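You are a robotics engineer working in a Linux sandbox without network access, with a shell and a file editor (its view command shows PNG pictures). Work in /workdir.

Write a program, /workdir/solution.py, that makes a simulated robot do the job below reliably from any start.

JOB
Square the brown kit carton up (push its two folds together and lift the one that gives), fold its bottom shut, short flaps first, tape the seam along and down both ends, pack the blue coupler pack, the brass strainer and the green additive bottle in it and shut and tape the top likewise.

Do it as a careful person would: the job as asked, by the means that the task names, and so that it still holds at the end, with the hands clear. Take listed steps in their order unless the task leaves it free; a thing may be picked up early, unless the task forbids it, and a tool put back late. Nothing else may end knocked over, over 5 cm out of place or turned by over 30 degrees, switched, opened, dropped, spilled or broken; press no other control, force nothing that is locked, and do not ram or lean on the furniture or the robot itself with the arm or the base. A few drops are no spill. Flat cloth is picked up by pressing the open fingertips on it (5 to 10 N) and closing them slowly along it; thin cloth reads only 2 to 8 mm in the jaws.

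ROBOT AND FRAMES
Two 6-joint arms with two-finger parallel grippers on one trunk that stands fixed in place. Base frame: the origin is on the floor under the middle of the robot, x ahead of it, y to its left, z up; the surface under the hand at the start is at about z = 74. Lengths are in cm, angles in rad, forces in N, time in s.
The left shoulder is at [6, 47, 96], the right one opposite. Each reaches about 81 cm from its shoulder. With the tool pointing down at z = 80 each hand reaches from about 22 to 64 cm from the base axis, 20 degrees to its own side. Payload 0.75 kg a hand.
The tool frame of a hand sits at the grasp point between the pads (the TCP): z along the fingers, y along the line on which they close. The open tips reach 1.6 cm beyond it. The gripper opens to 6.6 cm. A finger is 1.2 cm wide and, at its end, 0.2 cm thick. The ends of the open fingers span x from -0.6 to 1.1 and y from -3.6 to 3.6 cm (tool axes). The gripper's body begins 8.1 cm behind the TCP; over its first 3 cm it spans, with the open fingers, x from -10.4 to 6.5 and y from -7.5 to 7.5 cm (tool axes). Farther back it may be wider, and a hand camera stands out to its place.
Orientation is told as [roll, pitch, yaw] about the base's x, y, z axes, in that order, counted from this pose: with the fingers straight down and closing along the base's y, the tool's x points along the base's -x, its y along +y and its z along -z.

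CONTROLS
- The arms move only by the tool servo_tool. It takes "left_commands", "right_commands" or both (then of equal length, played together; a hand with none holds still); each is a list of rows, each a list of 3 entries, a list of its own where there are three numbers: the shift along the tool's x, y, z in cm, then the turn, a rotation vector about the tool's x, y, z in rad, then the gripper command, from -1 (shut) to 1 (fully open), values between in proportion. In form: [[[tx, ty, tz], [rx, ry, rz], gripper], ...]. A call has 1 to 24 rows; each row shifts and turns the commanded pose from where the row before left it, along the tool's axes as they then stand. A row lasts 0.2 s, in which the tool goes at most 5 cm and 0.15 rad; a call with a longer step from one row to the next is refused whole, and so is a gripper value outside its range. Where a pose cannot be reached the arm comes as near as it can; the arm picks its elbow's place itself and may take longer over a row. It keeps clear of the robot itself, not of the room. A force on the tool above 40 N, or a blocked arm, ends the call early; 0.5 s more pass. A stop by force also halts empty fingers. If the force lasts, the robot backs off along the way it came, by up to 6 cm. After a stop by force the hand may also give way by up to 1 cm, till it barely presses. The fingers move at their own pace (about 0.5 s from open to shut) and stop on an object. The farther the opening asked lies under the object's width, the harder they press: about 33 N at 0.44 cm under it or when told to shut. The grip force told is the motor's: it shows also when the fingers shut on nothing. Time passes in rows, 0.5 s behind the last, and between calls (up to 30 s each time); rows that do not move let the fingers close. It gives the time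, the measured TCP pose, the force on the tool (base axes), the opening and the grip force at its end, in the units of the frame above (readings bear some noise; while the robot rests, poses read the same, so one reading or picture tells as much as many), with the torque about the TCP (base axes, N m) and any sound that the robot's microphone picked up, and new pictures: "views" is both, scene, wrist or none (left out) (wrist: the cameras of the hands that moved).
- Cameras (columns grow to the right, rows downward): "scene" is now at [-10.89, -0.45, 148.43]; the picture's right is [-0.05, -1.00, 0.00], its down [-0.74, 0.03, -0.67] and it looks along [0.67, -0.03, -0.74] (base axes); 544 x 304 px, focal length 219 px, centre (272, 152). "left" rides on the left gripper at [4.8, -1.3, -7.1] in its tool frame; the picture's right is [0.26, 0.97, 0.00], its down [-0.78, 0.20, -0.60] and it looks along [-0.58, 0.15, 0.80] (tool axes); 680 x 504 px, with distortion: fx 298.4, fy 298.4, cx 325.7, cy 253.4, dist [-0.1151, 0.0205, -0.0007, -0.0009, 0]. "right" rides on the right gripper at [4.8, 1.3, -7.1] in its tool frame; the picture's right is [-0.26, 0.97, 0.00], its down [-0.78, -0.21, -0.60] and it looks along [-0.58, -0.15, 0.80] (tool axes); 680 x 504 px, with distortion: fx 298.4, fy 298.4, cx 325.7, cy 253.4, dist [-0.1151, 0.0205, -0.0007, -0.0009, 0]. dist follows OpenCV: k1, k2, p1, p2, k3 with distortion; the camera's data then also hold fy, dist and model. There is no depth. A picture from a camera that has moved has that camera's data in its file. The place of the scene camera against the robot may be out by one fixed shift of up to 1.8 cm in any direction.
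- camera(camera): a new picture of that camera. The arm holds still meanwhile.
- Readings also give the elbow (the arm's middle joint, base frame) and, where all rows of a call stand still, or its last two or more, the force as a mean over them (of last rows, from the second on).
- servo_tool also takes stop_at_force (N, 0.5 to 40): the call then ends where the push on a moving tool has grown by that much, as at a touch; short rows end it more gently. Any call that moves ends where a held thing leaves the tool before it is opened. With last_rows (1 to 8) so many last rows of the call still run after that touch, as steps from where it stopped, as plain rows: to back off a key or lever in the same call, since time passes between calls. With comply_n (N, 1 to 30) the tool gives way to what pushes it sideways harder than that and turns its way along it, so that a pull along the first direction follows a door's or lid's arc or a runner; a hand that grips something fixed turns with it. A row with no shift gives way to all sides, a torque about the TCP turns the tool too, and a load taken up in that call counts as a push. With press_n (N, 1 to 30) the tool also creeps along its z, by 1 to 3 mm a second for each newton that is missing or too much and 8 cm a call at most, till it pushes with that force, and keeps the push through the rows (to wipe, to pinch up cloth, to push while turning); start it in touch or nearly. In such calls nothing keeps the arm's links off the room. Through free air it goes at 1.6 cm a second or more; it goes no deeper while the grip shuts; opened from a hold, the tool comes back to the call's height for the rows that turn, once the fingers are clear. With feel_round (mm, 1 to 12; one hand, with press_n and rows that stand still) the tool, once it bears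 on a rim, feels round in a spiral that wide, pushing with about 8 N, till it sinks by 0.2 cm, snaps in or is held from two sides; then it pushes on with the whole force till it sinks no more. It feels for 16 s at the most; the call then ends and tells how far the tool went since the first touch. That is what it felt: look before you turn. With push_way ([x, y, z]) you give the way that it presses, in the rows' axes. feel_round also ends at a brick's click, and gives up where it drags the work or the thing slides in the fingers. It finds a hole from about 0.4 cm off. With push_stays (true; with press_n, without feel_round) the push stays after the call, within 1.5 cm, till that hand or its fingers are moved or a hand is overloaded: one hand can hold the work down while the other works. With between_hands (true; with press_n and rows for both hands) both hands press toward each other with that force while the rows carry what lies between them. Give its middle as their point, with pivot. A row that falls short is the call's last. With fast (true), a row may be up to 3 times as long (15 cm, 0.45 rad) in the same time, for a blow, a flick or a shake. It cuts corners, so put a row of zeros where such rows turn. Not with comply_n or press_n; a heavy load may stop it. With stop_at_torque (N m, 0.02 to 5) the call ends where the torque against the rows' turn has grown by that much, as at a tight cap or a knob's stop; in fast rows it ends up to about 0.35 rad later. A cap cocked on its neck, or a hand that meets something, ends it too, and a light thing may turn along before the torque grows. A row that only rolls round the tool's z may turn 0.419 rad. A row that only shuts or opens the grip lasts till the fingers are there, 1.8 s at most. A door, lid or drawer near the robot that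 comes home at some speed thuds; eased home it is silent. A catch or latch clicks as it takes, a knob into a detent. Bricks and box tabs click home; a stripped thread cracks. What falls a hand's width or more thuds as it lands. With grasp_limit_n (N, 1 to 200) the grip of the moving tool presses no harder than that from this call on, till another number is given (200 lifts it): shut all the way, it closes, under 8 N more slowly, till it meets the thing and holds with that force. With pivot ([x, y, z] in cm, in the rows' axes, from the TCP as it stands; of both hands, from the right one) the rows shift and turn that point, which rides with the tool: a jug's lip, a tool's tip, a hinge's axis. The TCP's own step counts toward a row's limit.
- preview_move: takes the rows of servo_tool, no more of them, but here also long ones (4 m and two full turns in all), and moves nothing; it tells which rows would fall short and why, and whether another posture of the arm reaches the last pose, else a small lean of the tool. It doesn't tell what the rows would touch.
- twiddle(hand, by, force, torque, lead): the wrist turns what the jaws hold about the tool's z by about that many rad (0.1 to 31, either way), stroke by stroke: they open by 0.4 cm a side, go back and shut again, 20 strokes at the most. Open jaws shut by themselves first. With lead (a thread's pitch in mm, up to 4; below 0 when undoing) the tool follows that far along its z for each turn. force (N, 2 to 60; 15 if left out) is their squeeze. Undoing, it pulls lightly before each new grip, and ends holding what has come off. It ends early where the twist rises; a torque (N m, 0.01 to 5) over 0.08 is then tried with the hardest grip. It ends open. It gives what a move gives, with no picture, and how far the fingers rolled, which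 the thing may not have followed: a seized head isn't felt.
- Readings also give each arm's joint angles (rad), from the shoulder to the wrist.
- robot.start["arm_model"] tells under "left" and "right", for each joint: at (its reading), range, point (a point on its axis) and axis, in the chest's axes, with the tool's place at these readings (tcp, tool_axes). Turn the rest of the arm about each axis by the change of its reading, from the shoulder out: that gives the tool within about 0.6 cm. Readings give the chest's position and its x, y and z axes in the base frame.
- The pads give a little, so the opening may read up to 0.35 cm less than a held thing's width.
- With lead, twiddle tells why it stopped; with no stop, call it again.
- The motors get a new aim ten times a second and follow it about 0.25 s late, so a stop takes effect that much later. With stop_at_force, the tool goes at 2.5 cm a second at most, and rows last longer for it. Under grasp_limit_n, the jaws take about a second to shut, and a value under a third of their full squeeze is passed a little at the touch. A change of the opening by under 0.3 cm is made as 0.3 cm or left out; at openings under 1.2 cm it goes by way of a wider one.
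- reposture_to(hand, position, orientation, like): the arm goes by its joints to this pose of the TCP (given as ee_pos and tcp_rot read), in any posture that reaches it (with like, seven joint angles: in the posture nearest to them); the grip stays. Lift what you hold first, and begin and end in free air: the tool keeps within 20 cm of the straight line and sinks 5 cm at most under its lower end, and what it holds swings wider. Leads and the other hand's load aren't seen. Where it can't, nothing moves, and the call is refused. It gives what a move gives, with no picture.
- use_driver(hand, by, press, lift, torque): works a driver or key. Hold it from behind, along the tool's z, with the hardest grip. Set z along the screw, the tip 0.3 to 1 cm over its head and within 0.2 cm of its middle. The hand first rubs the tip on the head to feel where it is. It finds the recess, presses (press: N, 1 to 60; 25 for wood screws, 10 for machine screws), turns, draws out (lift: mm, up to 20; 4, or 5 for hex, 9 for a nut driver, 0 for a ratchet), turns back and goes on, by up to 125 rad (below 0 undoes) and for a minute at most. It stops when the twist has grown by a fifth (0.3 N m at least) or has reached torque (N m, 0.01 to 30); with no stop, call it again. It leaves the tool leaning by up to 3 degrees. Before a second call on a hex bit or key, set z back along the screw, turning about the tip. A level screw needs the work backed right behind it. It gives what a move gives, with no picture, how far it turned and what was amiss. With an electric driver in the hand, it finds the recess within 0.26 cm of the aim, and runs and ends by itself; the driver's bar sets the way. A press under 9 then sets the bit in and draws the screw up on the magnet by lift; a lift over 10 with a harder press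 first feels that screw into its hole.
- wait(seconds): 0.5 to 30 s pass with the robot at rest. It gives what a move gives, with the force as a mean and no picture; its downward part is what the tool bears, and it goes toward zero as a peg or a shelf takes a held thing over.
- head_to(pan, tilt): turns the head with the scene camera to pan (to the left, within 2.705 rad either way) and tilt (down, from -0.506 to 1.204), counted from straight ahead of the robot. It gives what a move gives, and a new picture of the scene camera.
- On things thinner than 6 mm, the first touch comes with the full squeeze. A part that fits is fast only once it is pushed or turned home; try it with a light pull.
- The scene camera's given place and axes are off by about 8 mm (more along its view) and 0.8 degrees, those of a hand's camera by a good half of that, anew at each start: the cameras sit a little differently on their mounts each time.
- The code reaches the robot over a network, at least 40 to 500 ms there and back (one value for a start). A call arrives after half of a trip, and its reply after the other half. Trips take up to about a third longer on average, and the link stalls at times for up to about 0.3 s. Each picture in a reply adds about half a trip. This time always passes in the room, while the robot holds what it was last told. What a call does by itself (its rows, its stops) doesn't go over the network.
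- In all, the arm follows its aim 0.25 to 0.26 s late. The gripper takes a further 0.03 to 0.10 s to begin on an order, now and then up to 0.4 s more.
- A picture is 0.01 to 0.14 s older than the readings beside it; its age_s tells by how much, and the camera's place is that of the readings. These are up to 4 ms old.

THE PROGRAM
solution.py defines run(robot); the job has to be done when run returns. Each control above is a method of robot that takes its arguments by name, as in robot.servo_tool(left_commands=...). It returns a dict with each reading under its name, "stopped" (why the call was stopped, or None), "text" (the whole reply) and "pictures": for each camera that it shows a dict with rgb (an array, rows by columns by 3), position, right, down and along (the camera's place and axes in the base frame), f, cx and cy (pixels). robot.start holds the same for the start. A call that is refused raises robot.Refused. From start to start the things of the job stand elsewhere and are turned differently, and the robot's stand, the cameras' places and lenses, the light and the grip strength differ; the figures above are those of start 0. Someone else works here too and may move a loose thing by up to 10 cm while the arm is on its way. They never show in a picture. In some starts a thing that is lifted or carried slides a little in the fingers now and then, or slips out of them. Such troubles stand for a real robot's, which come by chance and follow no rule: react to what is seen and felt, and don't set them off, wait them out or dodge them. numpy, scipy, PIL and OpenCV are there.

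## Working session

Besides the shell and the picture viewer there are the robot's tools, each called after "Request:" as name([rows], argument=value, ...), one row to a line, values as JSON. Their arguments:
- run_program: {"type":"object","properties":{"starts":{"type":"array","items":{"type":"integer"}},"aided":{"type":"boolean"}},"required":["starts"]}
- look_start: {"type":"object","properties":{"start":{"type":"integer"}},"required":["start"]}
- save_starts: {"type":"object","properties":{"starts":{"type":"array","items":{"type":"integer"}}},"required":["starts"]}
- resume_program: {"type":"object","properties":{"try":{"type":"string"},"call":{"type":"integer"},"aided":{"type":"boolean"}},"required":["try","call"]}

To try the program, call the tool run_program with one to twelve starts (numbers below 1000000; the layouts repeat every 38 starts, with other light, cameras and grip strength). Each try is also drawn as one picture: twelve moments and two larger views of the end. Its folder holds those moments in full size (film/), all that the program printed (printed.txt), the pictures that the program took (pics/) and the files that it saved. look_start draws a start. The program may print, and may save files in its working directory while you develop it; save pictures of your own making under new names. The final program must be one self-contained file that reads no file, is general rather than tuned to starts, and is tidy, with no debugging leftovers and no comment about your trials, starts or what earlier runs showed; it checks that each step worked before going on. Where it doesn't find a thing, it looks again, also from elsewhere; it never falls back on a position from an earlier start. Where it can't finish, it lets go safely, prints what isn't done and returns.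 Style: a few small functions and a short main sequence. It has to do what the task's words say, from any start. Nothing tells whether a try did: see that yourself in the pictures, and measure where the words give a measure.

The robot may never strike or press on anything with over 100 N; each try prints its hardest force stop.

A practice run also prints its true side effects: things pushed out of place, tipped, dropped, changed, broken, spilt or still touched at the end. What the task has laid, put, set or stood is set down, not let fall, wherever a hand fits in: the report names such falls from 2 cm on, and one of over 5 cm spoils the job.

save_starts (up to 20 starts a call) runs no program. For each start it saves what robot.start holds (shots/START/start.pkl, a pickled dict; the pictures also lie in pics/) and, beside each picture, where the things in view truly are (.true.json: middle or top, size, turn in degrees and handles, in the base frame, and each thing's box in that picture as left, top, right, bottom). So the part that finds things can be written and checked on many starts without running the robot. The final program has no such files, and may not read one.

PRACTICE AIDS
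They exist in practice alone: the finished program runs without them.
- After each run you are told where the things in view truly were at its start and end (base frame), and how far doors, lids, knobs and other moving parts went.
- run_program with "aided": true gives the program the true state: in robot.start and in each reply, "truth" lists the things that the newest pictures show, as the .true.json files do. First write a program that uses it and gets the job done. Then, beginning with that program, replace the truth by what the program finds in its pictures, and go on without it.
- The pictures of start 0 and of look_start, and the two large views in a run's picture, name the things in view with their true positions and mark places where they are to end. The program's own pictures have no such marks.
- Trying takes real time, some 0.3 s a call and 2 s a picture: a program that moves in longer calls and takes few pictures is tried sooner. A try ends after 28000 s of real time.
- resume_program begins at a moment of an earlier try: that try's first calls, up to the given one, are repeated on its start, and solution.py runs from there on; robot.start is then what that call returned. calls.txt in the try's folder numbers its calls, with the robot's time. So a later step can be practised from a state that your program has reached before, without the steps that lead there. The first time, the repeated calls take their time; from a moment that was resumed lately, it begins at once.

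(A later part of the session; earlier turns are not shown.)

```bash
cd /workdir && cat dev/fit.py dev/pick.py
```

```text
# ---------------------------------------------------------------- the loose things

COMPASS = np.array([np.cos(np.arange(24) * np.pi / 12), np.sin(np.arange(24) * np.pi / 12)])
ANY_YAW = np.arange(12) * np.pi / 6


def block(xs, ys, zs):
    return np.array(list(itertools.product(xs, ys, zs)), float)


def rod(a, b, radius, sides=6):
    """Corners of a prism from a to b."""
    R = tool(0, np.subtract(b, a), Z + 1e-3 * Y)[:3, :3]
    ring = np.array([radius * R @ turn(Z, 2 * np.pi * k / sides)[:, 0] for k in range(sides)])
    return np.vstack([ring + a, ring + b])


@dataclass(eq=False)
class Thing:
    """A loose thing: its tints (ranges of hue and vividness), half size, coloured parts, ways to rest,
    and grips (point, axis, width)."""
    name: str
    tints: list
    half: tuple
    parts: list
    rests: list = (np.eye(3),)
    grips: list = ()


Sighting = namedtuple('Sighting', 'misfit frame seen sure')
PACK = Thing('blue coupler pack', [(200, 240, 0.2, 1), (180, 270, 0.04, 1)], (4.5, 2.4, 1.7),
             [block((-4.5, 4.5), (-2.4, 2.4), (-1.7, 1.7))],
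             [np.eye(3), turn(X, QUARTER), turn(Y, QUARTER)], [(0.6 * Z, Y, 4.8), (0 * Z, Z, 3.4)])
STRAINER = Thing('brass strainer', [(39, 54, 0.15, 1)], (2.6, 2.35, 1.2),
                 [np.vstack([rod([-2.6, -1, 0], [2.6, -1, 0], 1.27), rod([1.0, 1.3, 0], [1.3, 1.8, 0], 0.87)])],
                 [np.eye(3), turn(X, np.pi)], [(-0.8 * Y, X, 5.2), ([-1.8, -1, 0], Y, 2.7)])
BOTTLE = Thing('green additive bottle', [(105, 165, 0.07, 1)], (2.5, 1.6, 3.9),
               [np.vstack([block((-2.5, 2.5), (-0.85, 0.85), (-3.5, 1.8)), block((-1.8, 1.8), (-1.55, 1.55), (-3.5, 1.8))])],
               [np.eye(3), turn(X, QUARTER), turn(Y, QUARTER)], [(0.4 * Z, Y, 3.2), (0.4 * Z, X, 5.0)])
GUN = Thing('tape gun', [(-14, 14, 0.25, 1)], (15.35, 6.25, 2.9),
            [rod([3.3, 0.85, 2.4], [3.3, 0.85, 2.45], 3.63, 24), block((-15.35, -2.7), (-2.67, -0.63), (-2.0, 1.2))])
SHEET = Thing('flat carton', [(26, 42, 0.14, 0.4)], (18.5, 13.1, 0.45), [block((-11, 26), (-13.1, 13.1), (-0.45, 0.45))])
KIT = (PACK, STRAINER, BOTTLE)


def contours(view, low, high, dull, gaudy):
    mask = ((view.hue - low) % 360 < high - low) & (view.vivid > dull)
    mask = cv2.morphologyEx(mask.astype(np.uint8), cv2.MORPH_CLOSE, np.ones((3, 3)))
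    mask &= cv2.dilate(view.vivid, np.ones((5, 5))) < gaudy
    return cv2.findContours(mask, cv2.RETR_LIST, cv2.CHAIN_APPROX_NONE)[0]


def patches(view, thing):
    """For each patch of a thing's colour: how far it reaches each way, and where nothing cuts it off."""
    cover = cv2.erode(((view.bright < 0.33) & (view.vivid < 0.12)).astype(np.uint8), np.ones((3, 3)))
    cover = cv2.dilate(cover, np.ones((11, 11)), borderType=cv2.BORDER_CONSTANT, borderValue=1)
    found = []
    for line in (line for tint in thing.tints for line in contours(view, *tint)):
        if cv2.contourArea(line, True) < -12:
            far = line[(line[:, 0] @ COMPASS).argmax(0), 0]
            found.append([(far * COMPASS.T).sum(1) + 0.5, 1 - cover[far[:, 1], far[:, 0]]])
    return np.reshape(found, (-1, 2, 24))


def reaches(view, thing, T):
    return np.array([(view.pixels(carry(T, p)) @ COMPASS).max(0) for p in thing.parts])


def fit_thing(view, found, thing, T, spread):
    """Move a thing's frame till its parts fill the nearest patches."""
    def residual(x):
        return reaches(view, thing, T @ nudge(x)) + x[6] - seen
    x = prior = np.zeros(7)
    scale = view.focal[0] / np.linalg.norm(T[:3, 3] - view.pose[:3, 3])
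    seen, sure = found[np.abs(reaches(view, thing, T)[:, None] - found[:, 0]).sum(2).argmin(1)].transpose(1, 0, 2)
    for noise in (1.0, 0.3, 0.1):
        x = settle(lambda x: (residual(x) * sure).ravel(), x, prior, np.r_[spread, 1] + 1e-6, noise * scale, 2, 20 * noise)
    off = residual(x) / scale
    return Sighting(np.minimum(np.where(sure, np.abs(off), np.maximum(-off, 0.35)), 2).mean(), T @ nudge(x), seen, sure)


def resting(thing, R):
    """A thing's frame, turned by R, over the point that it rests on."""
    return frame(np.abs(R[2]) @ thing.half * Z, R)


def find_thing(view, thing, yaws=ANY_YAW, level=TABLE, boards=None):
    """The best sighting of a thing on the table that the boards would not hide, or None."""
    found, sightings = patches(view, thing), []
    for (reach, _), (tumbled, R) in itertools.product(found, enumerate(thing.rests)):
        rest = resting(thing, R)
        part = carry(rest, thing.parts[0])
        middle = view.on_level(COMPASS @ reach / 12, level + part[:, 2].mean())[0]
        size = reach.mean() / (view.pixels(part - part.mean(0) + middle) @ COMPASS).max(0).mean()
        hidden = boards and first_hit(view.pose[:3, 3], middle[None], boards[0], boards[1] + 0.5)[0] < 1
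        if 0.55 < size < 1.5 and 18 < middle[0] < 76 and abs(middle[1]) < 85 and not hidden:
            for yaw in yaws:
                start = frame(middle, turn(Z, yaw)) @ frame(-part.mean(0)) @ rest
                s = fit_thing(view, found, thing, start, np.r_[9 - 9 * np.abs(R[2]), np.abs(R[2])])
                sightings.append(s._replace(misfit=s.misfit + 0.07 * bool(tumbled)))
    return min((s for s in sightings if s.misfit < 0.4), key=lambda s: s.misfit, default=None)


# ---------------------------------------------------------------- picking and placing

PLATE = (frame([0, 0, 80]), (19, 60, 5))
LOOKOUTS = [('left', (30, 28, 110), (45, 22)), ('left', (34, 10, 112), (48, 0)), ('left', (40, 16, 110), (26, 8)),
            ('right', (30, -48, 110), (44, -52))]


def search(rig, thing):
    """Frame of a thing on the table, from the scene camera or else from a hand's."""
    seen = best_sighting(rig, [rig.look('scene')], thing)
    for hand, eye, aim in LOOKOUTS:
        if not seen:
            rig.travel(views='both', **{'left': REST, 'right': REST, hand: [gaze(hand, eye, (*aim, TABLE), 0)]})
            seen = best_sighting(rig, rig.views(), thing)
    if not seen:
        raise Stuck('the %s is not to be seen' % thing.name)
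    return seen.frame


def best_sighting(rig, views, thing):
    boards = rig.shape and rig.shape(rig.carton)
    return min(filter(None, (find_thing(v, thing, boards=boards) for v in views)), key=lambda s: s.misfit, default=None)


def hand_points(opening):
    """Points all over the hand, in its tool frame."""
    taper = [(z, min((1.6 - z) / 5.6, 1)) for z in np.arange(1.6, -8, -0.8)]
    half = np.vstack([block((-0.25 - 2.45 * k, 0.8 + 1.9 * k), [opening / 2 + 0.2 + 2.1 * k], [z]) for z, k in taper] + [
        block((-1.6, 1.6), np.arange(0.5, 7.6), (-8, -9.9)), block(np.arange(2.4, 6.5), [2.2], (-7.2, -9.2)),
        block(np.arange(-11, -2), [2.2], (-9.8, -13.6)), block((-2.5, 2.5), [2.5], np.arange(-21, -10))])
    return np.vstack([half, half * [1, -1, 1]])


def thing_points(thing):
    return block(*[np.linspace(-h, h, 5) for h in thing.half])


def room(points, boxes):
    """The least distance of the points from the boxes."""
    frames, halves = (np.array(v) for v in zip(*boxes))
    return (np.abs((points - frames[:, None, :3, 3]) @ frames[:, :3, :3]) - halves[:, None]).max(2).min()


def squeeze(points, boxes):
    """A cost that grows as the points near the boxes."""
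    return 3 * np.exp(-2 * room(points, boxes))


def grasps(thing, T):
    """Ways to take a thing that lies at T, the plainest first: awkwardness, tool frame and width."""
    found = []
    for point, axis, width in thing.grips:
        closing = T[:3, :3] @ axis
        if abs(closing[2]) < 0.1:
            for side, pitch, roll in itertools.product((-1, 1), np.linspace(-0.64, 0.64, 9), np.linspace(-0.24, 0.24, 5)):
                G = tool(carry(T, point), -Z, side * closing) @ frame(0, turn(X, roll) @ turn(Y, pitch)) @ frame(0.75 * Z - TIP)
                lowest = carry(G, HULL)[:, 2].min()
                awkward = 0.1 * np.linalg.norm(point) + 4 * abs(roll) + 0.6 * pitch ** 2
                found.append((awkward, frame(max(TABLE + 0.45 - lowest, 0) * Z) @ G, width))
    return sorted(found, key=lambda g: g[0])


def effort(way, points, boxes):
    """The cost of a way to the left hand, and the turn of its wrist at the start."""
    joints = np.array([(postures('left', T) or [HIGH])[0] for T in way])
    if (joints[:, 2:] < [0.55, -2, 0.2, -2.8]).any() or (joints[:, 2:] > [3, 2, 2, 2.8]).any():
        return np.inf, 0
    return squeeze(np.vstack([carry(T, points) for T in way]), boxes), joints[0] @ [1, 0, 0, -1, 0, -1]


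def plan_transfer(thing, T, spots, boxes, near):
    """The best tool frames to take a thing at T and to set it on one of the spots, and its width; or None."""
    rest = resting(thing, max(thing.rests, key=lambda R: R[2] @ T[2, :3]))
    places = [(worse + squeeze(carry(spot @ rest, thing_points(thing)), boxes), spot @ rest) for worse, spot in spots]
    best = 9, None
    for awkward, G, width in grasps(thing, T):
        taking, wrist = effort([G, G @ frame(-9 * Z)], hand_points(6.6), boxes)
        taking += awkward + 0.2 * max(carry(G, HULL)[:, 0].max() - max(58, T[0, 3] + 3), 0) * (T[1, 3] < 30)
        taking += 0.04 * np.linalg.norm((G - near)[:3, :3])
        for worse, P in places:
            if taking + worse < best[0]:
                down = P @ inv(T) @ G
                setting, turned = effort([down] + [eased('left', frame(h * Z) @ down) for h in (5, 11)],
                                         hand_points(min(width + 1.2, 6.6)), boxes)
                cost = taking + worse + setting + 0.05 * abs(turned - wrist)
                if cost < best[0] and abs(turned - wrist) < 2.6:
                    best = cost, (G, down, width)
    return best[1]


def drag(rig, hand, start, end):
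    """Press the open fingertips on a thing and slide it over the table."""
    rig.grip[hand] = 1
    rig.travel(**{hand: [eased(hand, frame(8 * Z) @ start), start, end]})
    rig.move(speed=10, **{hand: frame(0.6 * Z) @ start})
    rig.move(speed=1.5, push={hand: -9 * Z}, **{hand: start})
    rig.move(speed=7, rest=1, **{hand: end})
    rig.move(speed=3, push={hand: 0 * Z}, **{hand: frame(Z) @ end})
    rig.move(**{hand: eased(hand, frame(10 * Z) @ end)})


def hover(rig, thing, spots, boxes):
    """Hold the left hand over a thing till its own camera sees it where the plan has it."""
    rig.grip['left'], fresh, searched = 1, False, False
    for _ in range(7):
        T = rig.kit[thing]
        plan = plan_transfer(thing, T, spots, boxes, rig.target('left'))
        if plan is None:
            toward = unit([6 - T[0, 3], 47 - T[1, 3], 0])
            top = eased('left', tips(T[:3, 3] + (T[2, 3] - TABLE) * Z, -Z, toward))
            drag(rig, 'left', top, frame(7 * toward) @ top)
            rig.kit[thing], fresh, searched = frame(7 * toward) @ T, False, False
            continue
        above = plan[0] @ frame(-9 * Z)
        if fresh and np.linalg.norm((above - rig.target('left'))[:3] * [5, 5, 5, 1]) < 3:
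            return plan
        rig.travel(views='wrist', left=rig.solve('left', above, postures('left', above)[0]))
        fresh = best_sighting(rig, rig.views(), thing)
        if fresh:
            rig.kit[thing] = fresh.frame
        elif searched:
            return plan
        else:
            rig.travel(left=REST)
            rig.kit[thing], searched = search(rig, thing), True
    raise Stuck('the hand finds no way to the %s' % thing.name)


def way_over(start, end, points, boxes):
    """Tool frames from over the start to over the end, just high enough to pass the boxes."""
    level = [blend(start, end, t) for t in np.linspace(0, 1, 13)]
    lifts = [1 + max([1.5] + [h for h in range(3, 22, 2) if room(carry(frame(h * Z) @ T, points), boxes) < 2]) for T in level]
    lifts = np.maximum.accumulate(np.maximum(lifts, lifts[1:] + [0]))
    ups = [frame(h * Z) @ T for h, T in zip(lifts, level)] + [frame(h * Z) @ end for h in np.linspace(lifts[-1], 2.5, 4)]
    return [eased('left', T, 59.3) for T in ups]


def lower(rig, stops):
    """Take the left hand down through its stops, as long as it meets nothing."""
    for stop in stops:
        if stop is stops[-1]:
            rig.trim('left')
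        rig.move(speed=4 if stop is stops[-1] else 8, rest=1, left=stop)
        if rig.lag('left')[2] > 0.9:
            raise Stuck('the hand meets something on its way down')


def transfer(rig, thing, spots, boxes):
    """Pick a thing up with the left hand and set it down on one of the spots, or else back where it was."""
    def held():
        return abs(rig.width('left') - width) < 0.9
    boxes = boxes + [PLATE] + [(T, other.half) for other, T in rig.kit.items() if other is not thing]
    G, down, width = hover(rig, thing, spots, boxes)
    rig.move(speed=10, rest=1, views='wrist', left=[G @ frame(-8 * Z), G @ frame(-3.5 * Z)])
    seen = best_sighting(rig, rig.views(), thing)
    if seen and seen.misfit < 0.25 and np.linalg.norm((seen.frame - rig.kit[thing])[:3, 3]) > 2:
        raise Stuck('the %s has been moved' % thing.name)
    lower(rig, [G])
    rig.jaws(force=13, left=0)
    if not held():
        rig.jaws(left=6.6)
        raise Stuck('the %s was not grasped' % thing.name)
    inside = inv(G) @ rig.kit[thing]
    way = way_over(G, down, np.vstack([hand_points(width), carry(inside, thing_points(thing))]), boxes)
    try:
        rig.move(speed=14, left=way[:-3])
        lower(rig, way[-3:] + [down])
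    except Stuck:
        if held():
            rig.move(speed=10, left=way_over(G, rig.target('left'), hand_points(6.6) + 4 * Z, boxes)[::-1])
            lower(rig, [G])
            rig.jaws(left=6.6)
            raise
    if not held():
        raise Stuck('the %s slipped out of the hand' % thing.name)
    rig.jaws(left=min(width + 1.1, 6.6))
    rig.kit[thing] = down @ inside
    rig.move(speed=10, left=way[:-5:-1] + [eased('left', frame(max(way[-4][2, 3] - down[2, 3], 8) * Z) @ down)])
```

```bash
cd /workdir && cat dev/job.py
```

```text
# ---------------------------------------------------------------- the steps of the job

SEAM = (38.2, -5.5, -0.47)
PACKING = {PACK: ((5.2, -1.3, 1.6), QUARTER, -0.33),
           STRAINER: ((-3.5, -3.2, 1.3), 0, 0.2),
           BOTTLE: ((-1.2, 3.0, 0.6), QUARTER, 0)}
HINGE = {upended: 18.35, upright: 10.9}


def see(rig, *forms, bend=0.03):
    """Measure the carton anew, in its last form or the likeliest of those given; gives its frame on the table."""
    view = rig.look('scene')
    for span in (13, 28):
        share, measures, shape = max(((*locate(view, shape, np.r_[rig.carton[:3], angles], bend, span), shape)
                                      for shape, angles in forms or [(rig.shape, rig.carton[3:])]), key=lambda fit: fit[0])
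        if share > 0.6:
            break
    if share < 0.45:
        raise Stuck('the carton is not seen as it should be')
    U = on_table(*measures[:3])
    corners = np.vstack([carry(inv(U) @ T, block(*zip(-half, half))) for T, half in zip(*shape(measures))])
    rig.shape, rig.carton, rig.tall = shape, measures, (U, np.abs(corners).max(0))
    return U


def approach(rig, ways):
    """Take both hands to where their ways round the carton begin, till it is still seen in its place."""
    for _ in range(3):
        before = on_table(*rig.carton[:3])
        rig.travel(**{h: ways(h, before) for h in SIDE})
        U = see(rig)
        if np.abs(U - before).max() < 1.5:
            return U
    raise Stuck('the carton does not stay in its place')


def both(stops):
    return {h: stops(h) for h in SIDE}


def work_line(rig):
    """The y at which the flat carton leaves the right hand room beside the tape gun."""
    return max(0, rig.home[1, 3] + 46)


def make_room(rig):
    """Stand the three things in a row on the left, out of the arms' way."""
    for _ in range(7):
        rig.travel(left=REST, right=REST)
        if rig.home is None:
            rig.home = search(rig, GUN)
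        view, row = rig.look('scene'), work_line(rig) + 36
        rig.kit = {t: seen.frame if seen else search(rig, t) for t in KIT for seen in [find_thing(view, t)]}
        waiting = [t for t in KIT if rig.kit[t][1, 3] < row - 3]
        if not waiting:
            return
        thing = max(waiting, key=lambda t: rig.kit[t][1, 3] - 0.3 * rig.kit[t][0, 3])
        taken = [T[0, 3] for t, T in rig.kit.items() if t not in waiting]
        spots = [(0.004 * abs(x - rig.kit[thing][0, 3]) + 0.3 * off ** 2, on_table(x, row, yaw + off + QUARTER * (thing is PACK)))
                 for x in (35, 46, 57) if all(abs(x - other) > 5.5 for other in taken) for yaw in (0, np.pi) for off in (0, -0.7, 0.7)]
        transfer(rig, thing, spots, [])
    raise Stuck('the things do not stay out of the way')


def lay_ready(rig):
    """Slide the flat carton to where both hands reach its folds, aiming ever farther past that where the arm gives."""
    goal = np.array([41, work_line(rig), -QUARTER])
    press = tips([15, 0, 0.9], -Z, -Y)
    for past in (0, 1, 1.5, 2, 2):
        rig.travel(left=REST, right=REST)
        rig.carton = find_flat(rig.look('scene'))
        F = see(rig, (tube, [FLAT]), bend=0.01)
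        short = goal - rig.carton[:3]
        if (np.abs(short) < [2, 1.5, 0.1]).all():
            return
        lead = past * np.clip(short, [-1, -1, -0.12], [1, 1, 0.12])
        drag(rig, 'right', eased('right', F @ press), on_table(*(goal + lead)) @ press)
    raise Stuck('the flat carton does not slide into place')


def prod(hand, F, u, z, lean):
    """A shut hand with its tips at a fold of the lying carton, leaning in by so many degrees."""
    return F @ tool([u, 0, z], [SIDE[hand] * np.tan(np.radians(lean)), 0, -1], -X) @ frame(-TIP)


def inward(U, force):
    return both(lambda h: SIDE[h] * force * U[:3, 0])


def touch_down(rig, F, fold):
    """Lower the fingertips beside the folds till each is felt to bear on the table."""
    rig.move(speed=10, **both(lambda h: [prod(h, F, fold[h], z, 35) for z in (4, 1.2)]))
    level = dict.fromkeys(SIDE, -0.2)
    for _ in range(8):
        rig.move(speed=2, rest=2, **both(lambda h: prod(h, F, fold[h], level[h], 35)))
        free = [h for h in SIDE if rig.reply[h + '_wrist_force'][2] < 6.5]
        if not free:
            return
        level.update({h: level[h] - 0.22 for h in free})
    raise Stuck('the fingertips do not meet the table')


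def break_open(rig):
    """Push the flat carton's two folds together and lift the right one; gives the frame of the wall that lies."""
    def tip(hand):
        return carry(inv(F), rig.tip(hand))
    fold = {'left': -12.2, 'right': 27.6}
    F = approach(rig, lambda h, F: [prod(h, F, fold[h], 8, 35), prod(h, F, fold[h], 0, 35)])
    touch_down(rig, F, fold)
    low, high = tip('left')[2] + 0.1, tip('right')[2] + 0.62
    rig.move(speed=2, right=prod('right', F, fold['right'], high, 35))
    rig.trim('right', within=0.1)
    u = tip('left')[0] + 0.2
    rig.move(speed=2, right=prod('right', F, u + 36.8, high, 35))
    stop, push = prod('left', F, u, low, 35), inward(F, 24)
    rig.move(speed=0.25, left=stop, right=prod('right', F, u + 36.8, high, 35), push={**push, 'left': push['left'] - 3 * Z})
    if (tip('right') - tip('left'))[0] < 34.5:
        raise Stuck('a fingertip slid over its fold')
    rig.move(speed=1, rest=1, left=stop, right=prod('right', F, u + 36.8, high + 1.1, 35))
    return F @ frame((u + 11.3) * X)


def at_fold(hand, F, angle, radius=14.85):
    """A hand at its fold while the end walls stand at an angle in degrees; from 50 on the carton slides to the right."""
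    a, slid = np.radians(angle), np.interp(angle, [50, 110], [0, 8])
    if hand == 'right':
        return prod(hand, F, 11 + slid + radius * np.cos(a), 0.3 + radius * np.sin(a), np.interp(angle, [10, 40, 90, 130], [36, 61, 45, 25]))
    z = np.interp(angle, [45, 70, 105], [0, 1.05, 3.75])
    u = np.interp(angle, [10, 50], [-10.8, -11.4]) + slid + z / np.tan(a)
    return prod(hand, F, u, 0.45 + z, np.interp(angle, [10, 60, 105], [36, 38, 63]))


def catch_folds(rig, angle):
    """Set the hands to the folds of a carton that stands partly open; gives the frame that it has slid from."""
    back = frame(-np.interp(angle, [50, 110], [0, 8]) * X)
    F = approach(rig, lambda h, F: [frame([0, 4 * SIDE[h], 7]) @ at_fold(h, F @ back, angle)]) @ back
    rig.move(speed=6, **both(lambda h: [frame(gap * SIDE[h] * Y) @ at_fold(h, F, angle) for gap in (2, 0)]))
    return F


def raise_walls(rig, F, start):
    """Swing the end walls up from an angle in degrees, and on past square so that they spring back to it."""
    for end, force in ((14, 20), (25, 12), (40, 6), (60, 3), (110, 0.5)):
        if end > start:
            angles, start = np.linspace(start, end, 6)[1:], end
            rig.move(speed=5, push=inward(F, force), **both(lambda h: [at_fold(h, F, a) for a in angles]))
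            if end < 100 and (rig.lag('right') - rig.lag('left')) @ F[:3, 0] > 1.5:
                raise Stuck('the fold does not give')
    rig.move(left=[prod('left', F, -16, 8, 63), prod('left', F, -22, 16, 45)], push=inward(F, 0))
    rig.move(speed=5, rest=3, push=inward(F, 0), right=[at_fold('right', F, a) for a in (120, 130, 140, 149)])
    rig.move(speed=7, right=[at_fold('right', F @ frame(np.interp(a, [50, 110], [8, 0]) * X), a, 15.4 if a > 60 else 20)
                             for a in range(140, 59, -10)])
    rig.move(right=prod('right', F, 31, 18, 45))
    rig.carton = place_of(F @ frame(8 * X))


def square_up(rig):
    angle = np.degrees(rig.carton[3]) if rig.shape else 0
    if angle < 12:
        lay_ready(rig)
    rig.grip.update(left=-1, right=-1)
    if angle < 73:
        raise_walls(rig, break_open(rig) if angle < 12 else catch_folds(rig, angle), max(angle, 7))
    see(rig, (tube, [FLAT]), (tube, [1.45]), bend=0.3)
    if abs(rig.carton[3] - QUARTER) > 0.3:
        raise Stuck('the carton does not stay square')


def carry_between(rig, clasp, way, force, speed):
    """Press both hands on opposite walls, take the carton along a way of frames, and let go."""
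    def push(T, force):
        return both(lambda h: force * clasp(h, T, 0)[:3, 2])
    rig.move(speed=9, **both(lambda h: [clasp(h, way[0], 3), clasp(h, way[0], 0)]))
    rig.move(speed=0.3, push=push(way[0], force), **both(lambda h: clasp(h, way[0], -0.1)))
    for T in way[1:]:
        rig.move(speed=speed, push=push(T, force), **both(lambda h: clasp(h, T, -0.1)))
    rig.move(speed=4, push=push(T, 0), **both(lambda h: clasp(h, T, 1.5)))
    rig.move(**both(lambda h: [frame(2 * Z) @ clasp(h, T, 4), frame((TABLE + 25 - T[2, 3]) * Z) @ clasp(h, T, 6)]))


def stand_up(rig):
    """Lift the squared carton by its end walls and stand it bottom up."""
    def clasp(hand, T, gap):
        return T @ tips([-SIDE[hand] * (11.36 + gap), -1.3, 0], SIDE[hand] * X, -Z)

    def way():
        start = lying(*rig.carton)
        turning = [frame(np.r_[start[:2, 3], TABLE + z], start[:3, :3] @ turn(X, -QUARTER * share))
                   for share, z in ((0, 13), (0.1, 16.5), (0.3, 17.5), (0.5, 18), (0.75, 17.5), (1, 15))]
        end = on_table(*goal) @ frame(15 * Z, turn(X, np.pi))
        return [start] + turning + [blend(turning[-1], end, 0.5), end, frame(-1.8 * Z) @ end]
    if rig.shape is upended:
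        return
    if rig.carton[3] < QUARTER - 0.3:
        square_up(rig)
    goal = (40.5, -7, -1.08)
    rig.grip.update(left=1, right=1)
    approach(rig, lambda h, _: [frame(6 * Z) @ clasp(h, way()[0], 5)] + [clasp(h, T, 0) for T in way()])
    carry_between(rig, clasp, way(), 9.5, 8)
    rig.carton = np.array(goal)
    see(rig, (upended, OPEN))


def fold_short(rig):
    """Fold both short flaps in, pinch their creases so that they stay, and slide the carton to where it is taped."""
    def straddle(hand, U, x, z, lean=0.0):
        s = -SIDE[hand]
        return eased(hand, U @ tips([s * x, 0, HINGE[rig.shape] + z], [-s * lean, 0, -1], -s * Y), 59.5)
    rig.grip.update(left=1, right=1)
    goal = on_table(*SEAM)
    U = approach(rig, lambda h, U: [straddle(h, U, 18, 9, 0.2), straddle(h, U, 11, 0), straddle(h, goal, 11, 0)])
    rig.move(speed=10, **both(lambda h: straddle(h, U, 17.5, 4.8, 0.2)))
    rig.move(speed=5, **both(lambda h: [straddle(h, U, 13, 4.6, 0.2), straddle(h, U, 10.6, 3, 0.15)]))
    for force in (4, 7, 10):
        down = both(lambda h: [straddle(h, U, 10.3, 0, 0.05), straddle(h, U, 11, -1.9)])
        rig.move(speed=5, rest=1, push=both(lambda h: -force * Z), **down)
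        rig.jaws(left=0.9, right=0.9)
        if all(rig.width(h) < 1.6 and rig.tip(h)[2] < TABLE + HINGE[rig.shape] - 1.2 for h in SIDE):
            break
        rig.jaws(left=6.6, right=6.6)
    else:
        raise Stuck('the short flaps do not fold in')
    rig.push = both(lambda h: 0 * Z)
    for share, z in ((0.1, -1.5), (0.4, -1.5), (0.7, -1.5), (1, -1.5), (1, -1.9)):
        rig.move(tries=3, speed=8, **both(lambda h: straddle(h, blend(U, goal, share), 11, z)))
    rig.jaws(left=6.6, right=6.6)
    rig.move(speed=10, **both(lambda h: [straddle(h, goal, 10.5, 2), straddle(h, goal, 11, 10)]))
    rig.carton[:3], rig.carton[3::2] = SEAM, QUARTER


def fold_long(rig):
    """Fold both long flaps shut and leave the left hand holding them down."""
    def behind(hand, U, angle, out=0.0):
        s, a = SIDE[hand], np.radians(angle)
        lean = np.radians(np.interp(angle, [-55, 0, 90], [82, 55, 45 - 9 * s]))
        radius = 5.9 if hand == 'left' else np.interp(angle, [35, 80, 90], [6.2, 5.9, 5.3])
        tip = [-3.5, s * (7.68 + out), HINGE[rig.shape] + 0.35] + turn(X, s * a) @ [0, s * 0.5, radius]
        return U @ tips(tip, [0, -s * np.sin(lean), -np.cos(lean)], -Z)
    first = min(np.degrees(rig.carton[4::2].min()), 0) - 12
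    rig.grip.update(left=1, right=1)
    U = approach(rig, lambda h, U: [frame(4 * Z) @ behind(h, U, first, 4), behind(h, U, 90)])
    if astray(rig):
        raise Stuck('the carton is not where it can be taped')
    rig.move(speed=9, **both(lambda h: [behind(h, U, first, 3)] + [behind(h, U, a) for a in np.linspace(first, -3, 4)]))
    for angles in ((10, 20, 35), (50, 70, 80, 90)):
        push = both(lambda h: -4 * SIDE[h] * U[:3, :3] @ turn(X, SIDE[h] * np.radians(angles[-1]))[:, 1])
        rig.move(speed=4, push=push, **both(lambda h: [behind(h, U, a) for a in angles]))
        if min(rig.lag(h) @ unit(push[h]) for h in SIDE) < -1.2:
            raise Stuck('the long flaps do not fold in')
    pivot = carry(U, [-0.2, 1.78, HINGE[rig.shape] + 0.5])
    swing = [frame(pivot, turn(Z, yaw) @ turn(U[:3, 1], rock)) @ frame(-pivot) @ behind('left', U, 90)
             for yaw, rock in ((0, 0.15), (0.55, 0.15), (0.55, 0))]
    rig.move(speed=4, rest=1, left=swing)
    rig.move(left=swing[-1], push={'left': -13 * Z})
    rig.move(right=[frame(2 * Z) @ behind('right', U, 90), frame(8 * Z) @ behind('right', U, 90, 12)], push={'right': 0 * Z})
    see(rig, (rig.shape, SHUT))
    if astray(rig) or rig.lag('left')[2] < -0.8:
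        raise Stuck('the long flaps slipped from under the hands')


def carry_by_sides(rig, way):
    """Take the standing carton by its long walls along a way that is reckoned from its frame."""
    def clasp(hand, T, gap):
        return T @ tips([0, SIDE[hand] * (7.86 + gap), -1.6], -SIDE[hand] * Y, Z + SIDE[hand] * X)
    rig.grip.update(left=1, right=1)
    U = approach(rig, lambda h, U: [frame(6 * Z) @ clasp(h, way(U)[0], 5)] + [clasp(h, T, 0) for T in way(U)])
    carry_between(rig, clasp, way(U), 10, 6)


def astray(rig):
    """Whether the carton stands too far from where both arms have room to tape it."""
    return (np.abs(rig.carton[:3] - SEAM) > [2.8, 2.8, 0.17]).any()


def bring_back(rig):
    """Lift the carton back to where it is taped."""
    middle = frame(13.15 * Z) if rig.shape is upended else frame(5.8 * Z, turn(Y, np.pi))
    carry_by_sides(rig, lambda U: [blend(U, on_table(*SEAM), share) @ frame(z * Z) @ middle
                                   for share, z in ((0, 0), (0, 2), (1, 2), (1, 0))])
    rig.carton[:3] = SEAM


def turn_over(rig):
    """Lift the carton and stand it on its taped bottom."""
    def way(U):
        return [blend(U, on_table(*goal), share) @ frame([2.5 * np.sin(np.pi * share), 0, z], turn(Y, np.pi * share)) for share, z in (
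            (0, 13.15), (0, 15), (0.1, 17.5), (0.25, 19), (0.4, 19), (0.55, 16), (0.7, 14.5), (0.85, 12.5), (1, 8), (1, 5.8))]
    goal = (37.5, -2, -0.37)
    if rig.shape is not upright:
        carry_by_sides(rig, way)
        rig.carton = np.array(goal)
        see(rig, (upright, OPEN))


def spread_flaps(rig):
    """Bend the long top flaps outward so that a hand fits into the carton."""
    def over(hand, U, y, z, lean=33):
        s = SIDE[hand]
        return U @ tips([0, s * y, HINGE[upright] + 0.4 + z], [0, -s * np.tan(np.radians(lean)), -1], [0, s, -1])

    def on_flap(hand, U, angle):
        _, y, z = turn(X, -np.radians(angle)) @ [0, -0.6, 5]
        return over(hand, U, 7.68 + y, z, max(12 + angle / 2, 33))
    U = approach(rig, lambda h, U: [over(h, U, 13, 12), over(h, U, 5.8, 9), on_flap(h, U, 100)])
    rig.move(speed=8, **both(lambda h: [over(h, U, 5.8, 9), over(h, U, 5.8, 6), over(h, U, 8.5, 5)]))
    rig.move(speed=6, rest=1, **both(lambda h: [on_flap(h, U, a) for a in (50, 65, 85, 104)]))
    rig.move(speed=9, **both(lambda h: [on_flap(h, U, 75), on_flap(h, U, 45), over(h, U, 8, 7), over(h, U, 14, 14)]))
    see(rig, (upright, SPREAD), bend=0.3)
    if rig.carton[4::2].max() > -0.6:
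        raise Stuck('the top flaps do not stay spread')


def unpacked(rig, U):
    """Look over the table and into the carton; gives the things that are not in it."""
    def inside(T):
        return (np.abs(carry(inv(U), T[:3, 3])) < [11, 7.5, 10]).all()
    scene = rig.look('scene')
    rig.grip['left'] = 1
    rig.travel(views='wrist', left=[gaze('left', carry(U, [1, 0.5, 33]), carry(U, 4 * X), -2.75)])
    for thing in KIT:
        seen = find_thing(rig.views()[0], thing, level=TABLE + 0.7)
        seen = seen if seen and inside(seen.frame) else best_sighting(rig, [scene], thing)
        if seen and seen.misfit < 0.25:
            rig.kit[thing] = seen.frame
    return [thing for thing in KIT if not inside(rig.kit[thing])]


def pack(rig):
    """Set the three things into the carton, the tall one in the middle where the short flaps pass it."""
    for _ in range(6):
        rig.travel(left=REST, right=REST)
        U = see(rig, bend=0.1)
        waiting = unpacked(rig, U)
        if not waiting:
            return
        point, yaw, lean = PACKING[waiting[0]]
        walls = [(T @ frame(-2 * Y), half + [0.5, 3.1 if half[0] < 9 else 2, 0])
                 for k, (T, half) in enumerate(zip(*upright(rig.carton))) if k % 3 != 1]
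        spots = [(0.6 * abs(off) + 0.2 * np.linalg.norm(shift), U @ frame(point + shift, turn(Y, lean) @ turn(Z, yaw + half + off)))
                 for half in (0, np.pi) for off in (0, QUARTER) for shift in block((-0.6, 0, 0.6), (-0.7, 0, 0.7), [0])]
        transfer(rig, waiting[0], spots, walls)
    raise Stuck('the things do not stay in the carton')
```

```bash
cd /workdir && cat dev/tape.py; cat mk; cat dev/main.py; cat dev/off.py
```

```text
# ---------------------------------------------------------------- taping

ROLLER = np.array([13.75, -5.1, 0])
RED_EDGES = np.array([[x, y, 1.4 * s, 0, 0, s] for x in np.linspace(-14.5, -11, 4) for y, s in ((-2.5, -1), (-0.9, 1))]
                     + [[-15.2, -0.8, z, -0.8, 0.6, 0] for z in (-0.6, 0, 0.6)]
                     + [[3.3 + 3.6 * c, 0.85 + 3.6 * s, 2.65, 1.8 * c, 1.8 * s, 0] for c, s in COMPASS.T[::2]])
TAPE_EDGES = np.array([[x, 12.7 - 1.127 * x, 2.4 * s, 0, 0, s] for x in (12, 13, 14, 14.8) for s in (-1, 1)])


def handle(tilt=0.68, twist=0.0):
    """The tool frame on the tape gun's handle, in the gun's frame."""
    return frame([-4.9, -1.65, -0.9], turn(X, twist)) @ tool(0, [np.sin(tilt), 0, -np.cos(tilt)], -Y)


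def over_gun(rig, G):
    """Joint vector over a gun that lies at G, and the grasp on it, twisted a little where the wrist is at its end."""
    for twist in (0, 0.03, -0.03, 0.06, -0.06, 0.1, -0.1):
        way = [frame(7.5 * Z) @ G @ handle(0.86, twist), G @ handle(twist=twist)]
        joints = np.array([rig.solve('right', T, (postures('right', T) or [REST])[0]) for T in way])
        if np.abs(joints[:, 3]).max() < 3.02 and np.ptp(joints[:, 3]) < 1.5:
            return joints[0], way[1]
    raise Stuck('the tape gun lies out of reach')


def hold(rig, H):
    """Note how the right hand holds the gun: its tool frame in the gun's frame, or None."""
    rig.held = H
    rig.load['right'] = [] if H is None else [(carry(inv(H), [3.3, 0, 0]), 4.2 * Z)]
    rig.point['right'] = TIP if H is None else carry(inv(H), ROLLER)
    rig.hull['right'] = HULL if H is None else np.vstack([HULL, carry(inv(H), block((-15.5, 4, 15.5), (-6.3, 4), (-3, 3)))])


def take_gun(rig, G):
    """Grasp the gun that lies near G by its handle, once the hand's camera sees it where it is aimed at."""
    rig.grip['right'] = 1
    for _ in range(4):
        rig.travel(views='wrist', right=over_gun(rig, G)[0])
        seen, before = find_thing(rig.views()[0], GUN) or find_thing(rig.look('scene'), GUN), G
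        if not seen:
            raise Stuck('the tape gun is not in its place')
        G = seen.frame
        if np.abs((G - before)[:2] * [8, 8, 8, 1]).max() < 1.5:
            break
    above, grasp = over_gun(rig, G)
    rig.move(speed=8, rest=1, right=[above, grasp])
    rig.trim('right')
    rig.jaws(right=3.4)
    rig.jaws(right=0)
    if not 1.6 < rig.width('right') < 2.8:
        raise Stuck('the tape gun was not grasped')
    hold(rig, handle())
    rig.move(speed=6, right=above)


def put_gun_back(rig):
    above, grasp = over_gun(rig, rig.home)
    rig.travel(speed=14, right=above)
    rig.move(speed=6, rest=1, right=frame(0.2 * Z) @ grasp)
    hold(rig, None)
    rig.jaws(right=6.6)
    rig.move(speed=12, right=above)


def tidy_gun(rig):
    """See that the gun lies where it was found, and lay it there again if it doesn't."""
    for _ in range(3):
        rig.travel(left=REST, right=REST)
        G = search(rig, GUN)
        x, y, yaw = place_of(inv(rig.home) @ G)
        if np.hypot(x, y) < 3.5 and abs(yaw) < 0.35:
            return
        take_gun(rig, G)
        put_gun_back(rig)
    raise Stuck('the tape gun is not back in its place')


def measure_grip(rig):
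    """See from the edges of its handle, hub and tape how the upright gun sits in the hand: pitched, slid and sunk."""
    def contrast(edges, hue):
        image = view.vivid * ((view.hue + 30) % 360 < hue + 30)
        inner, outer = ((edges[:, :3] + s * edges[:, 3:]) @ guns[:, :3, :3].transpose(0, 2, 1) + guns[:, None, :3, 3]
                        for s in (-0.45, 0.45))
        return np.nan_to_num(sample(image, view.pixels(inner)) - sample(image, view.pixels(outer))).sum(1)
    view = rig.look('scene')
    slips = block(np.linspace(-0.4, 0.4, 55), np.linspace(-3, 1.5, 19), np.linspace(-1.6, 1.6, 17))
    guns = rig.pose('right') @ inv([frame([slid, 0, sunk]) @ handle(0.68 + pitch) for pitch, slid, sunk in slips])
    score = contrast(RED_EDGES, 17) + contrast(TAPE_EDGES, 50) - np.abs(slips) @ [0.7, 0.03, 0.2]
    if score.max() < 1.4:
        raise Stuck('the tape gun sits badly in the hand')
    pitch, slid, sunk = slips[score.argmax()]
    hold(rig, frame([slid * (abs(slid) > 1.1), 0, sunk]) @ handle(0.68 + pitch))


def seam(rig):
    """The frame on the middle of the seam that is up."""
    return on_table(*rig.carton[:3]) @ frame((HINGE[rig.shape] + 0.55) * Z)


def gun_at(rig, along, z, tilt, yaw=0.0):
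    """The tool frame that has the gun's roller at a place by the seam, its handle tilted ahead by so many degrees."""
    a, sag = np.radians(tilt), 0.013 * tilt - 0.15
    G = seam(rig) @ frame([along, sag, z], turn(Z, yaw)) @ tool(0, -Y, [np.cos(a), 0, np.sin(a)]) @ frame(-ROLLER)
    return eased('right', G @ rig.held, 59.8, rig.point['right'])


def roll(rig, stops, push=(0, 0, 0), speed=3.5):
    """Take the gun through its stops; gives what was heard: tape rips as it is laid and snaps as it is cut."""
    rig.move(speed=speed, rest=1, push={'right': seam(rig)[:3, :3] @ push}, right=[gun_at(rig, *stop) for stop in stops])
    return rig.heard


def lay(rig, start, end, push, speed):
    """Roll from one stop to the next under a push. Till the tape is heard to take,
    go over that stretch again, pressing harder and a little to either side."""
    def stroke(push):
        roll(rig, [start], push, speed)
        heard = roll(rig, [end], push, speed)
        if np.linalg.norm(np.cross(rig.lag('right'), seam(rig)[:3, :3] @ unit(push))) > 2:
            raise Stuck('the roller is caught')
        return 'rip' in heard
    if stroke(push):
        return True
    grip, off = rig.held, -0.8 * unit(push)[[0, 2, 1]]
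    for shift in (-0.9, 0.9, -1.8, 1.8, 0):
        roll(rig, [end + off])
        hold(rig, frame(shift * Z) @ grip)
        roll(rig, [start + off])
        if stroke(1.35 * push):
            return True
    return False


def start_strip(rig):
    """Stick the tape to the far wall and roll it up onto the seam, passing the edge without pressing.
    The seam then tells how far the roller stands out of the hand."""
    shown = gun_at(rig, 16, 1, 0, yaw=-0.35)
    rig.travel(speed=14, right=rig.solve('right', shown, postures('right', shown)[0]))
    measure_grip(rig)
    roll(rig, [(14.8, -5.3, -3)], speed=7)
    roll(rig, [(13.5, -5.3, -3)])
    if not all(lay(rig, (12.5, a, -3), (12.5, b, -3), -8 * X, 1.5) for a, b in ((-4.6, -2.5), (-2.5, -0.3))):
        raise Stuck('the tape does not stick to the end wall')
    roll(rig, [(13, 0.2, -3)], speed=1.5)
    roll(rig, [(12.8, 2.7, 3), (9.4, 2.7, 6)])
    if not lay(rig, (9.15, 1, 8), (6.5, 1, 8), -7 * Z, 2.5):
        raise Stuck('the tape does not stick to the seam')
    hold(rig, frame((0.3 - rig.lag('right')[2]) * X) @ rig.held)
    lay(rig, (6.5, 1, 8), (4, 1, 8), -7 * Z, 3)


def finish_strip(rig):
    """Roll on along the seam, pass the edge without pressing, and roll down the near wall."""
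    stops = [(4, 1, 8), (-1.5, 1.1, 15), (-6.5, 1.1, 30), (-11.4, 1.1, 46)]
    for start, end in zip(stops, stops[1:]):
        lay(rig, start, end, -7 * Z, 4)
    roll(rig, [(-12.2, 1.4, 48)], speed=2)
    roll(rig, [(-13.9, 1.3, 56), (-13.9, -1.3, 68), (-13.2, -1.3, 68)], speed=4)
    roll(rig, [(-12.5, -1.2, 68)], 6 * X, 1.5)
    lay(rig, (-12.5, -2.3, 67), (-12.5, -5.1, 64), 6 * X, 1.5)


def cut_strip(rig):
    """Rock the gun back onto its blade till the tape is heard to part."""
    for z, tilt in ((-5, 50), (-4.8, 43), (-4.5, 37), (-3.8, 37), (-3.5, 50), (-3.2, 38), (-3, 28)):
        clear = max(2.55 * np.cos(np.radians(tilt)) - np.sin(np.radians(tilt)) - 1.2, 0)
        if roll(rig, [(-12.5 - clear, z, tilt)], 5 * X).endswith('snap'):
            return
    raise Stuck('the tape was not cut')


def lift_gun(rig):
    """Draw the gun off the carton: out from the wall that it is at, up, and away to the right."""
    G = inv(seam(rig)) @ rig.target('right') @ inv(rig.held)
    (along, across, z), tilt = carry(G, ROLLER), np.degrees(np.arctan2(G[0, 0], -G[2, 0]))
    if abs(across) < 10:
        along = 16 * np.sign(along) if z < 0.5 else along
        roll(rig, [(along, z + 1, tilt)])
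        away = gun_at(rig, along, 21.5 - HINGE[rig.shape], min(tilt, 30))
        rig.move(speed=12, right=[away, frame([3, -32, 0]) @ away])


def tape(rig):
    """Lay a strip of tape while the left hand holds the long flaps down and makes way for the gun."""
    holding = rig.target('left')
    take_gun(rig, rig.home)
    rig.move(speed=1, push={'left': -13 * Z}, left=holding)
    see(rig)
    start_strip(rig)
    aside = seam(rig) @ tips([-1, 6.5, 0], [0, -0.75, -1], -Z)
    rig.move(speed=7, push={'left': 0 * Z}, left=[frame(2 * Z) @ rig.target('left'), frame(2 * Z) @ aside, aside])
    rig.move(rest=1, push={'left': -18 * Z}, left=aside)
    finish_strip(rig)
    cut_strip(rig)
    lift_gun(rig)
    rig.move(speed=3, push={'left': 0 * Z}, left=frame(Z) @ aside)
    rig.move(left=[frame(3 * Z) @ aside, frame([0, 8, 8]) @ aside])
    put_gun_back(rig)


def band(view, U, points):
    """How far off the seam the tape passes each of the points; not a number where none is seen."""
    across = np.arange(-6.5, 6.51, 0.25)
    vivid = sample(view.vivid, view.pixels(carry(U, points[:, None] + across[:, None] * Y)))
    middles = across[12:-12]
    windows = np.abs(across - middles[:, None]) < 2.4
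    contrast = vivid @ (windows / windows.sum(1)[:, None] - ~windows / (~windows).sum(1)[:, None]).T
    return np.where(contrast.max(1) > 0.05, middles[contrast.argmax(1)], np.nan)


def taped(rig):
    """See whether the tape covers the seam and runs down both end walls."""
    rig.travel(left=REST, right=REST)
    see(rig, bend=0.1)
    S, tail = seam(rig), block([11.4], [0], (-1.5, -3, -4.7))
    front = band(rig.look('scene'), S, np.vstack([block(np.linspace(-10.2, 10.2, 12), [0], [0]), tail * [-1, 1, 1]]))
    rig.travel(views='wrist', right=[gaze('right', carry(S, [22, -12, 15]), carry(S, [11, 0, -3]), 2.0)])
    back = band(rig.views()[0], S, tail * [1, 1, 0.9])
    rig.travel(right=REST)
    return (np.abs(np.r_[front, back]) < 1.9).all()


def shut(rig):
    """Fold the end of the carton that is up, short flaps first, and tape it."""
    tidy_gun(rig)
    long_flaps = rig.carton[4::2]
    if long_flaps.min() > 1.4 and taped(rig):
        return
    if long_flaps.max() < 0.35:
        fold_short(rig)
    elif astray(rig):
        bring_back(rig)
    fold_long(rig)
    tape(rig)
    tidy_gun(rig)
    if not taped(rig):
        raise Stuck('the tape does not cover the seam and both ends')


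# ---------------------------------------------------------------- the job

STEPS = (('finding the carton', calibrate, ()),
         ('making room for the carton', make_room, ()),
         ('squaring it up', square_up, (tube,)),
         ('standing it bottom up', stand_up, (tube, upended)),
         ('shutting and taping its bottom', shut, (upended,)),
         ('turning it over', turn_over, (upended, upright)),
         ('spreading its top flaps', spread_flaps, (upright,)),
         ('packing the three things', pack, (upright,)),
         ('shutting and taping its top', shut, (upright,)))


def let_go(rig):
    """Lay down what the hands hold, draw them back and take them out of the way."""
    rig.anchor(*SIDE)
    careful = suppress(Stuck, rig.robot.Refused)
    for _ in range(3):
        with careful:
            if rig.held is not None and rig.width('right') > 1.5:
                lift_gun(rig)
                put_gun_back(rig)
    hold(rig, None)
    for hand in SIDE:
        with careful:
            if rig.grip[hand] == -1 and rig.width(hand) > 1.5:
                low = frame((TABLE + 3 - rig.target(hand)[2, 3]) * Z) @ rig.target(hand)
                rig.attempt(speed=3, stop_at_force=15, **{hand: eased(hand, low)})
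        with careful:
            rig.jaws(**{hand: 6.6})
            rig.move(speed=8, **{hand: eased(hand, rig.target(hand) @ frame(-7 * Z))})
    with careful:
        rig.travel(left=REST, right=REST)


def persist(rig, step, shapes):
    """Do a step; after a failure, look at the carton anew and try again."""
    for again in range(4):
        try:
            if again and rig.shape in shapes:
                see(rig, *[(shape, angles) for shape in shapes for angles in FORMS[shape]], bend=0.2)
            step(rig)
            return True
        except (Stuck, rig.robot.Refused) as trouble:
            print('Trouble: %s.' % trouble)
            let_go(rig)
    return False


def run(robot):
    rig = Rig(robot)
    for k, (_, step, shapes) in enumerate(STEPS):
        if not persist(rig, step, shapes):
            print('Not done: %s.' % ', '.join(name for name, _, _ in STEPS[k:]))
            return
    print('The carton is packed and taped.')
#!/usr/bin/env python3
import sys,glob,pickle,base64,py_compile,os
os.chdir('/workdir'); a=sys.argv[1:]; res='RESUME=None\n'
if a and a[0]=='-r':
    _n,_,_s=a[1].partition('.'); d=sorted(glob.glob('runs/%03d_start%s'%(int(_n),_s or '*')))[0]; n=int(a[2]); a=a[3:]
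    e=[e for e in pickle.load(open(d+'/log.pkl','rb')) if e.get('n')==n][0]
    res='RESUME=%r\n'%base64.b64encode(pickle.dumps((n,e['rig']))); print('resume',d,n)
base=open('dev/BASE').read().split()
open('solution.py','w').write(''.join(open(f'dev/{f}.py').read() for f in base+a)+res+'LAST=%s\nHALT=%s\nFIX=%r\n'%(os.environ.get('LAST',12),os.environ.get('HALT',0),os.environ.get('FIX',''))+open('dev/dbg.py').read())
py_compile.compile('solution.py',doraise=True)
if sys.argv[1:2]==['-r'] and not os.environ.get('NODRY'): sys.stdout.flush(); os.system('python3 dev/dry.py %s %s | tail -25'%tuple(sys.argv[2:4]))

def main(rig,spy):
    G=globals()
    def tap(name,say):
        f=G[name]
        def g(*a,**k):
            r=f(*a,**k); spy.notes.append((spy.n,name,say(r,*a))); return r
        G[name]=g
    spy.notes=spy.log[0]['notes']=[]
    tap('locate',lambda r,v,shape,*a:'%s %.2f %s %s'%(shape.__name__,r[0],r[1][:2],np.degrees(r[1][2:]).round()))
    tap('measure_grip',lambda r,*a:str(carry(handle()@inv(rig.held),ROLLER)-ROLLER))
    tap('band',lambda r,*a:str(r))
    tap('unpacked',lambda r,*a:str([place_of(inv(on_table(*rig.carton[:3]))@T).round(1).tolist() for t,T in rig.kit.items() if t not in r]))
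    lg=let_go
    def let(rig):
        import traceback,sys; print('  at',spy.n,[f.name+':%d'%f.lineno for f in traceback.extract_tb(sys.exc_info()[2])][1:-1])
        if os.environ.get('DRYRUN') or HALT or rig.step==0: raise SystemExit
        lg(rig)
    G['let_go']=let
    for k in range(getattr(rig,'step',0),min(LAST+1,len(STEPS))):
        rig.step=k
        if k: spy.mark(); print('[%d@%d]'%(k,spy.n),end=' ')
        if not persist(rig,*STEPS[k][1:]): print('GAVE UP'); break
    else: rig.step=LAST+1; spy.mark(); print('[end@%d]'%spy.n)
    print(*[n[2] for n in spy.notes if n[1] in('measure_grip','band')])
import os
# offline helpers
import os; os.environ["OPENBLAS_NUM_THREADS"]="1"
import pickle,json,sys,time,glob
for _f in open('/workdir/dev/BASE').read().split(): exec(open(f'/workdir/dev/{_f}.py').read())
np.set_printoptions(suppress=True,linewidth=200,precision=2)
def rundir(run):
    n,_,s=str(run).partition('.'); return sorted(glob.glob(f'/workdir/runs/{int(n):03d}_start{s or "*"}'))[0]
def load(run): return pickle.load(open(rundir(run)+'/log.pkl','rb'))
def qq(r,h): return np.delete(np.array(r[h+'_joint angles']),2)
def allviews(L,only=None):
    out=[]; last=None
    cal=[e['rig']['cal'] for e in L if e.get('rig')][-1]
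    for i,e in enumerate(L):
        r=e['r']
        if 'left_joint angles' in r: last=r
        if only is not None and e.get('n',i) not in only: continue
        for n,p in r.get('pictures',{}).items():
            v=View(n,p,qq(last,n) if n in SIDE else None).correct(cal); v.i=i; v.n=e.get('n',i); v.truth={t['name'].replace('brown kit carton ',''):t for t in r.get('truth',[])}; v.reply=last; v.rig=e.get('rig'); out.append(v)
    return out
def dots(im,P,col,r=1):
    for p in P:
        if np.isfinite(p).all() and abs(p).max()<3000: cv2.circle(im,(int(round(p[0]*16)),int(round(p[1]*16))),r*16,col,-1,cv2.LINE_AA,4)
def wire(im,v,frames,halves,col=(0,255,255)):
    for T,h in zip(frames,halves):
        for a,s,t in itertools.product(range(3),(-1,1),(-1,1)):
            p=np.roll([0,s,t],a)*h+np.linspace(-h[a],h[a],8)[:,None]*np.eye(3)[a]
            w=carry(T,p)
            if ((w-v.pose[:3,3])@v.pose[:3,2]>2).all(): cv2.polylines(im,[(v.pixels(w)*16).astype(np.int32)],False,col,1,cv2.LINE_AA,4)
def sheet(ims,cols,sc=1,out='/workdir/tmp/a.png'):
    H=max(i.shape[0] for i in ims);W=max(i.shape[1] for i in ims)
    ims=[np.pad(i,((0,H-i.shape[0]),(0,W-i.shape[1]),(0,0))) for i in ims]
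    while len(ims)%cols: ims.append(ims[0]*0)
    cv2.imwrite(out,cv2.resize(np.vstack([np.hstack(ims[i:i+cols]) for i in range(0,len(ims),cols)]),None,fx=sc,fy=sc,interpolation=cv2.INTER_AREA))
def bgr(v): return v.rgb[:,:,::-1].copy()
grav=own_weight
def rows_of(L,n,h):
    """true tool frames and joints commanded in call n"""
    i=[k for k,e in enumerate(L) if e.get('n')==n][0]; e=L[i]; A=e['rig']['aim'][h]; q=e['rig']['goal'][h]; out=[]
    for r in e['kw'].get(h+'_commands',[])[::-1]:
        p=inverse(h,A,q); q=q if p is None else p; out.append((true_pose(h,q,e['rig']['cal'][h]),q)); A=A@inv(nudge(np.r_[r[0],r[1]]))
    return out[::-1]
def at(L,n): return [e for e in L if e.get('n')==n][0]
def truth(e): return {t['name'].replace('brown kit carton ',''):t for t in e['r'].get('truth',[])}
def crop(v,p,w,size=420):
    u=v.pixels(p); im=cv2.resize(cv2.getRectSubPix(bgr(v),(w,w),tuple(u)),(size,size),interpolation=cv2.INTER_CUBIC); cv2.putText(im,'%s%s'%(v.n,v.name[0]),(3,18),0,.6,(0,255,255),2); return im
def gun_truth(g,G0):
    """true gun frame from its truth entry, starting from a guess"""
    from scipy.optimize import least_squares
    c=np.array(g['centre'],float); h=np.array(g['handles'][0])-c
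    def res(w):
        R=turn(w,1)@G0[:3,:3]; lev=np.hypot(*R[:2,0])
        return np.r_[R@[-9.35,-1.65,0]-h,10*lev*wrap(np.arctan2(R[1,0],R[0,0])-np.radians(g['yaw'])),10*(np.arccos(np.clip(R[2,2],-1,1))-np.radians(g['tilt'])),.05*w]
    r=least_squares(res,np.zeros(3)+1e-3); return frame(c+[.5,0,0],turn(r.x,1)@G0[:3,:3])
```

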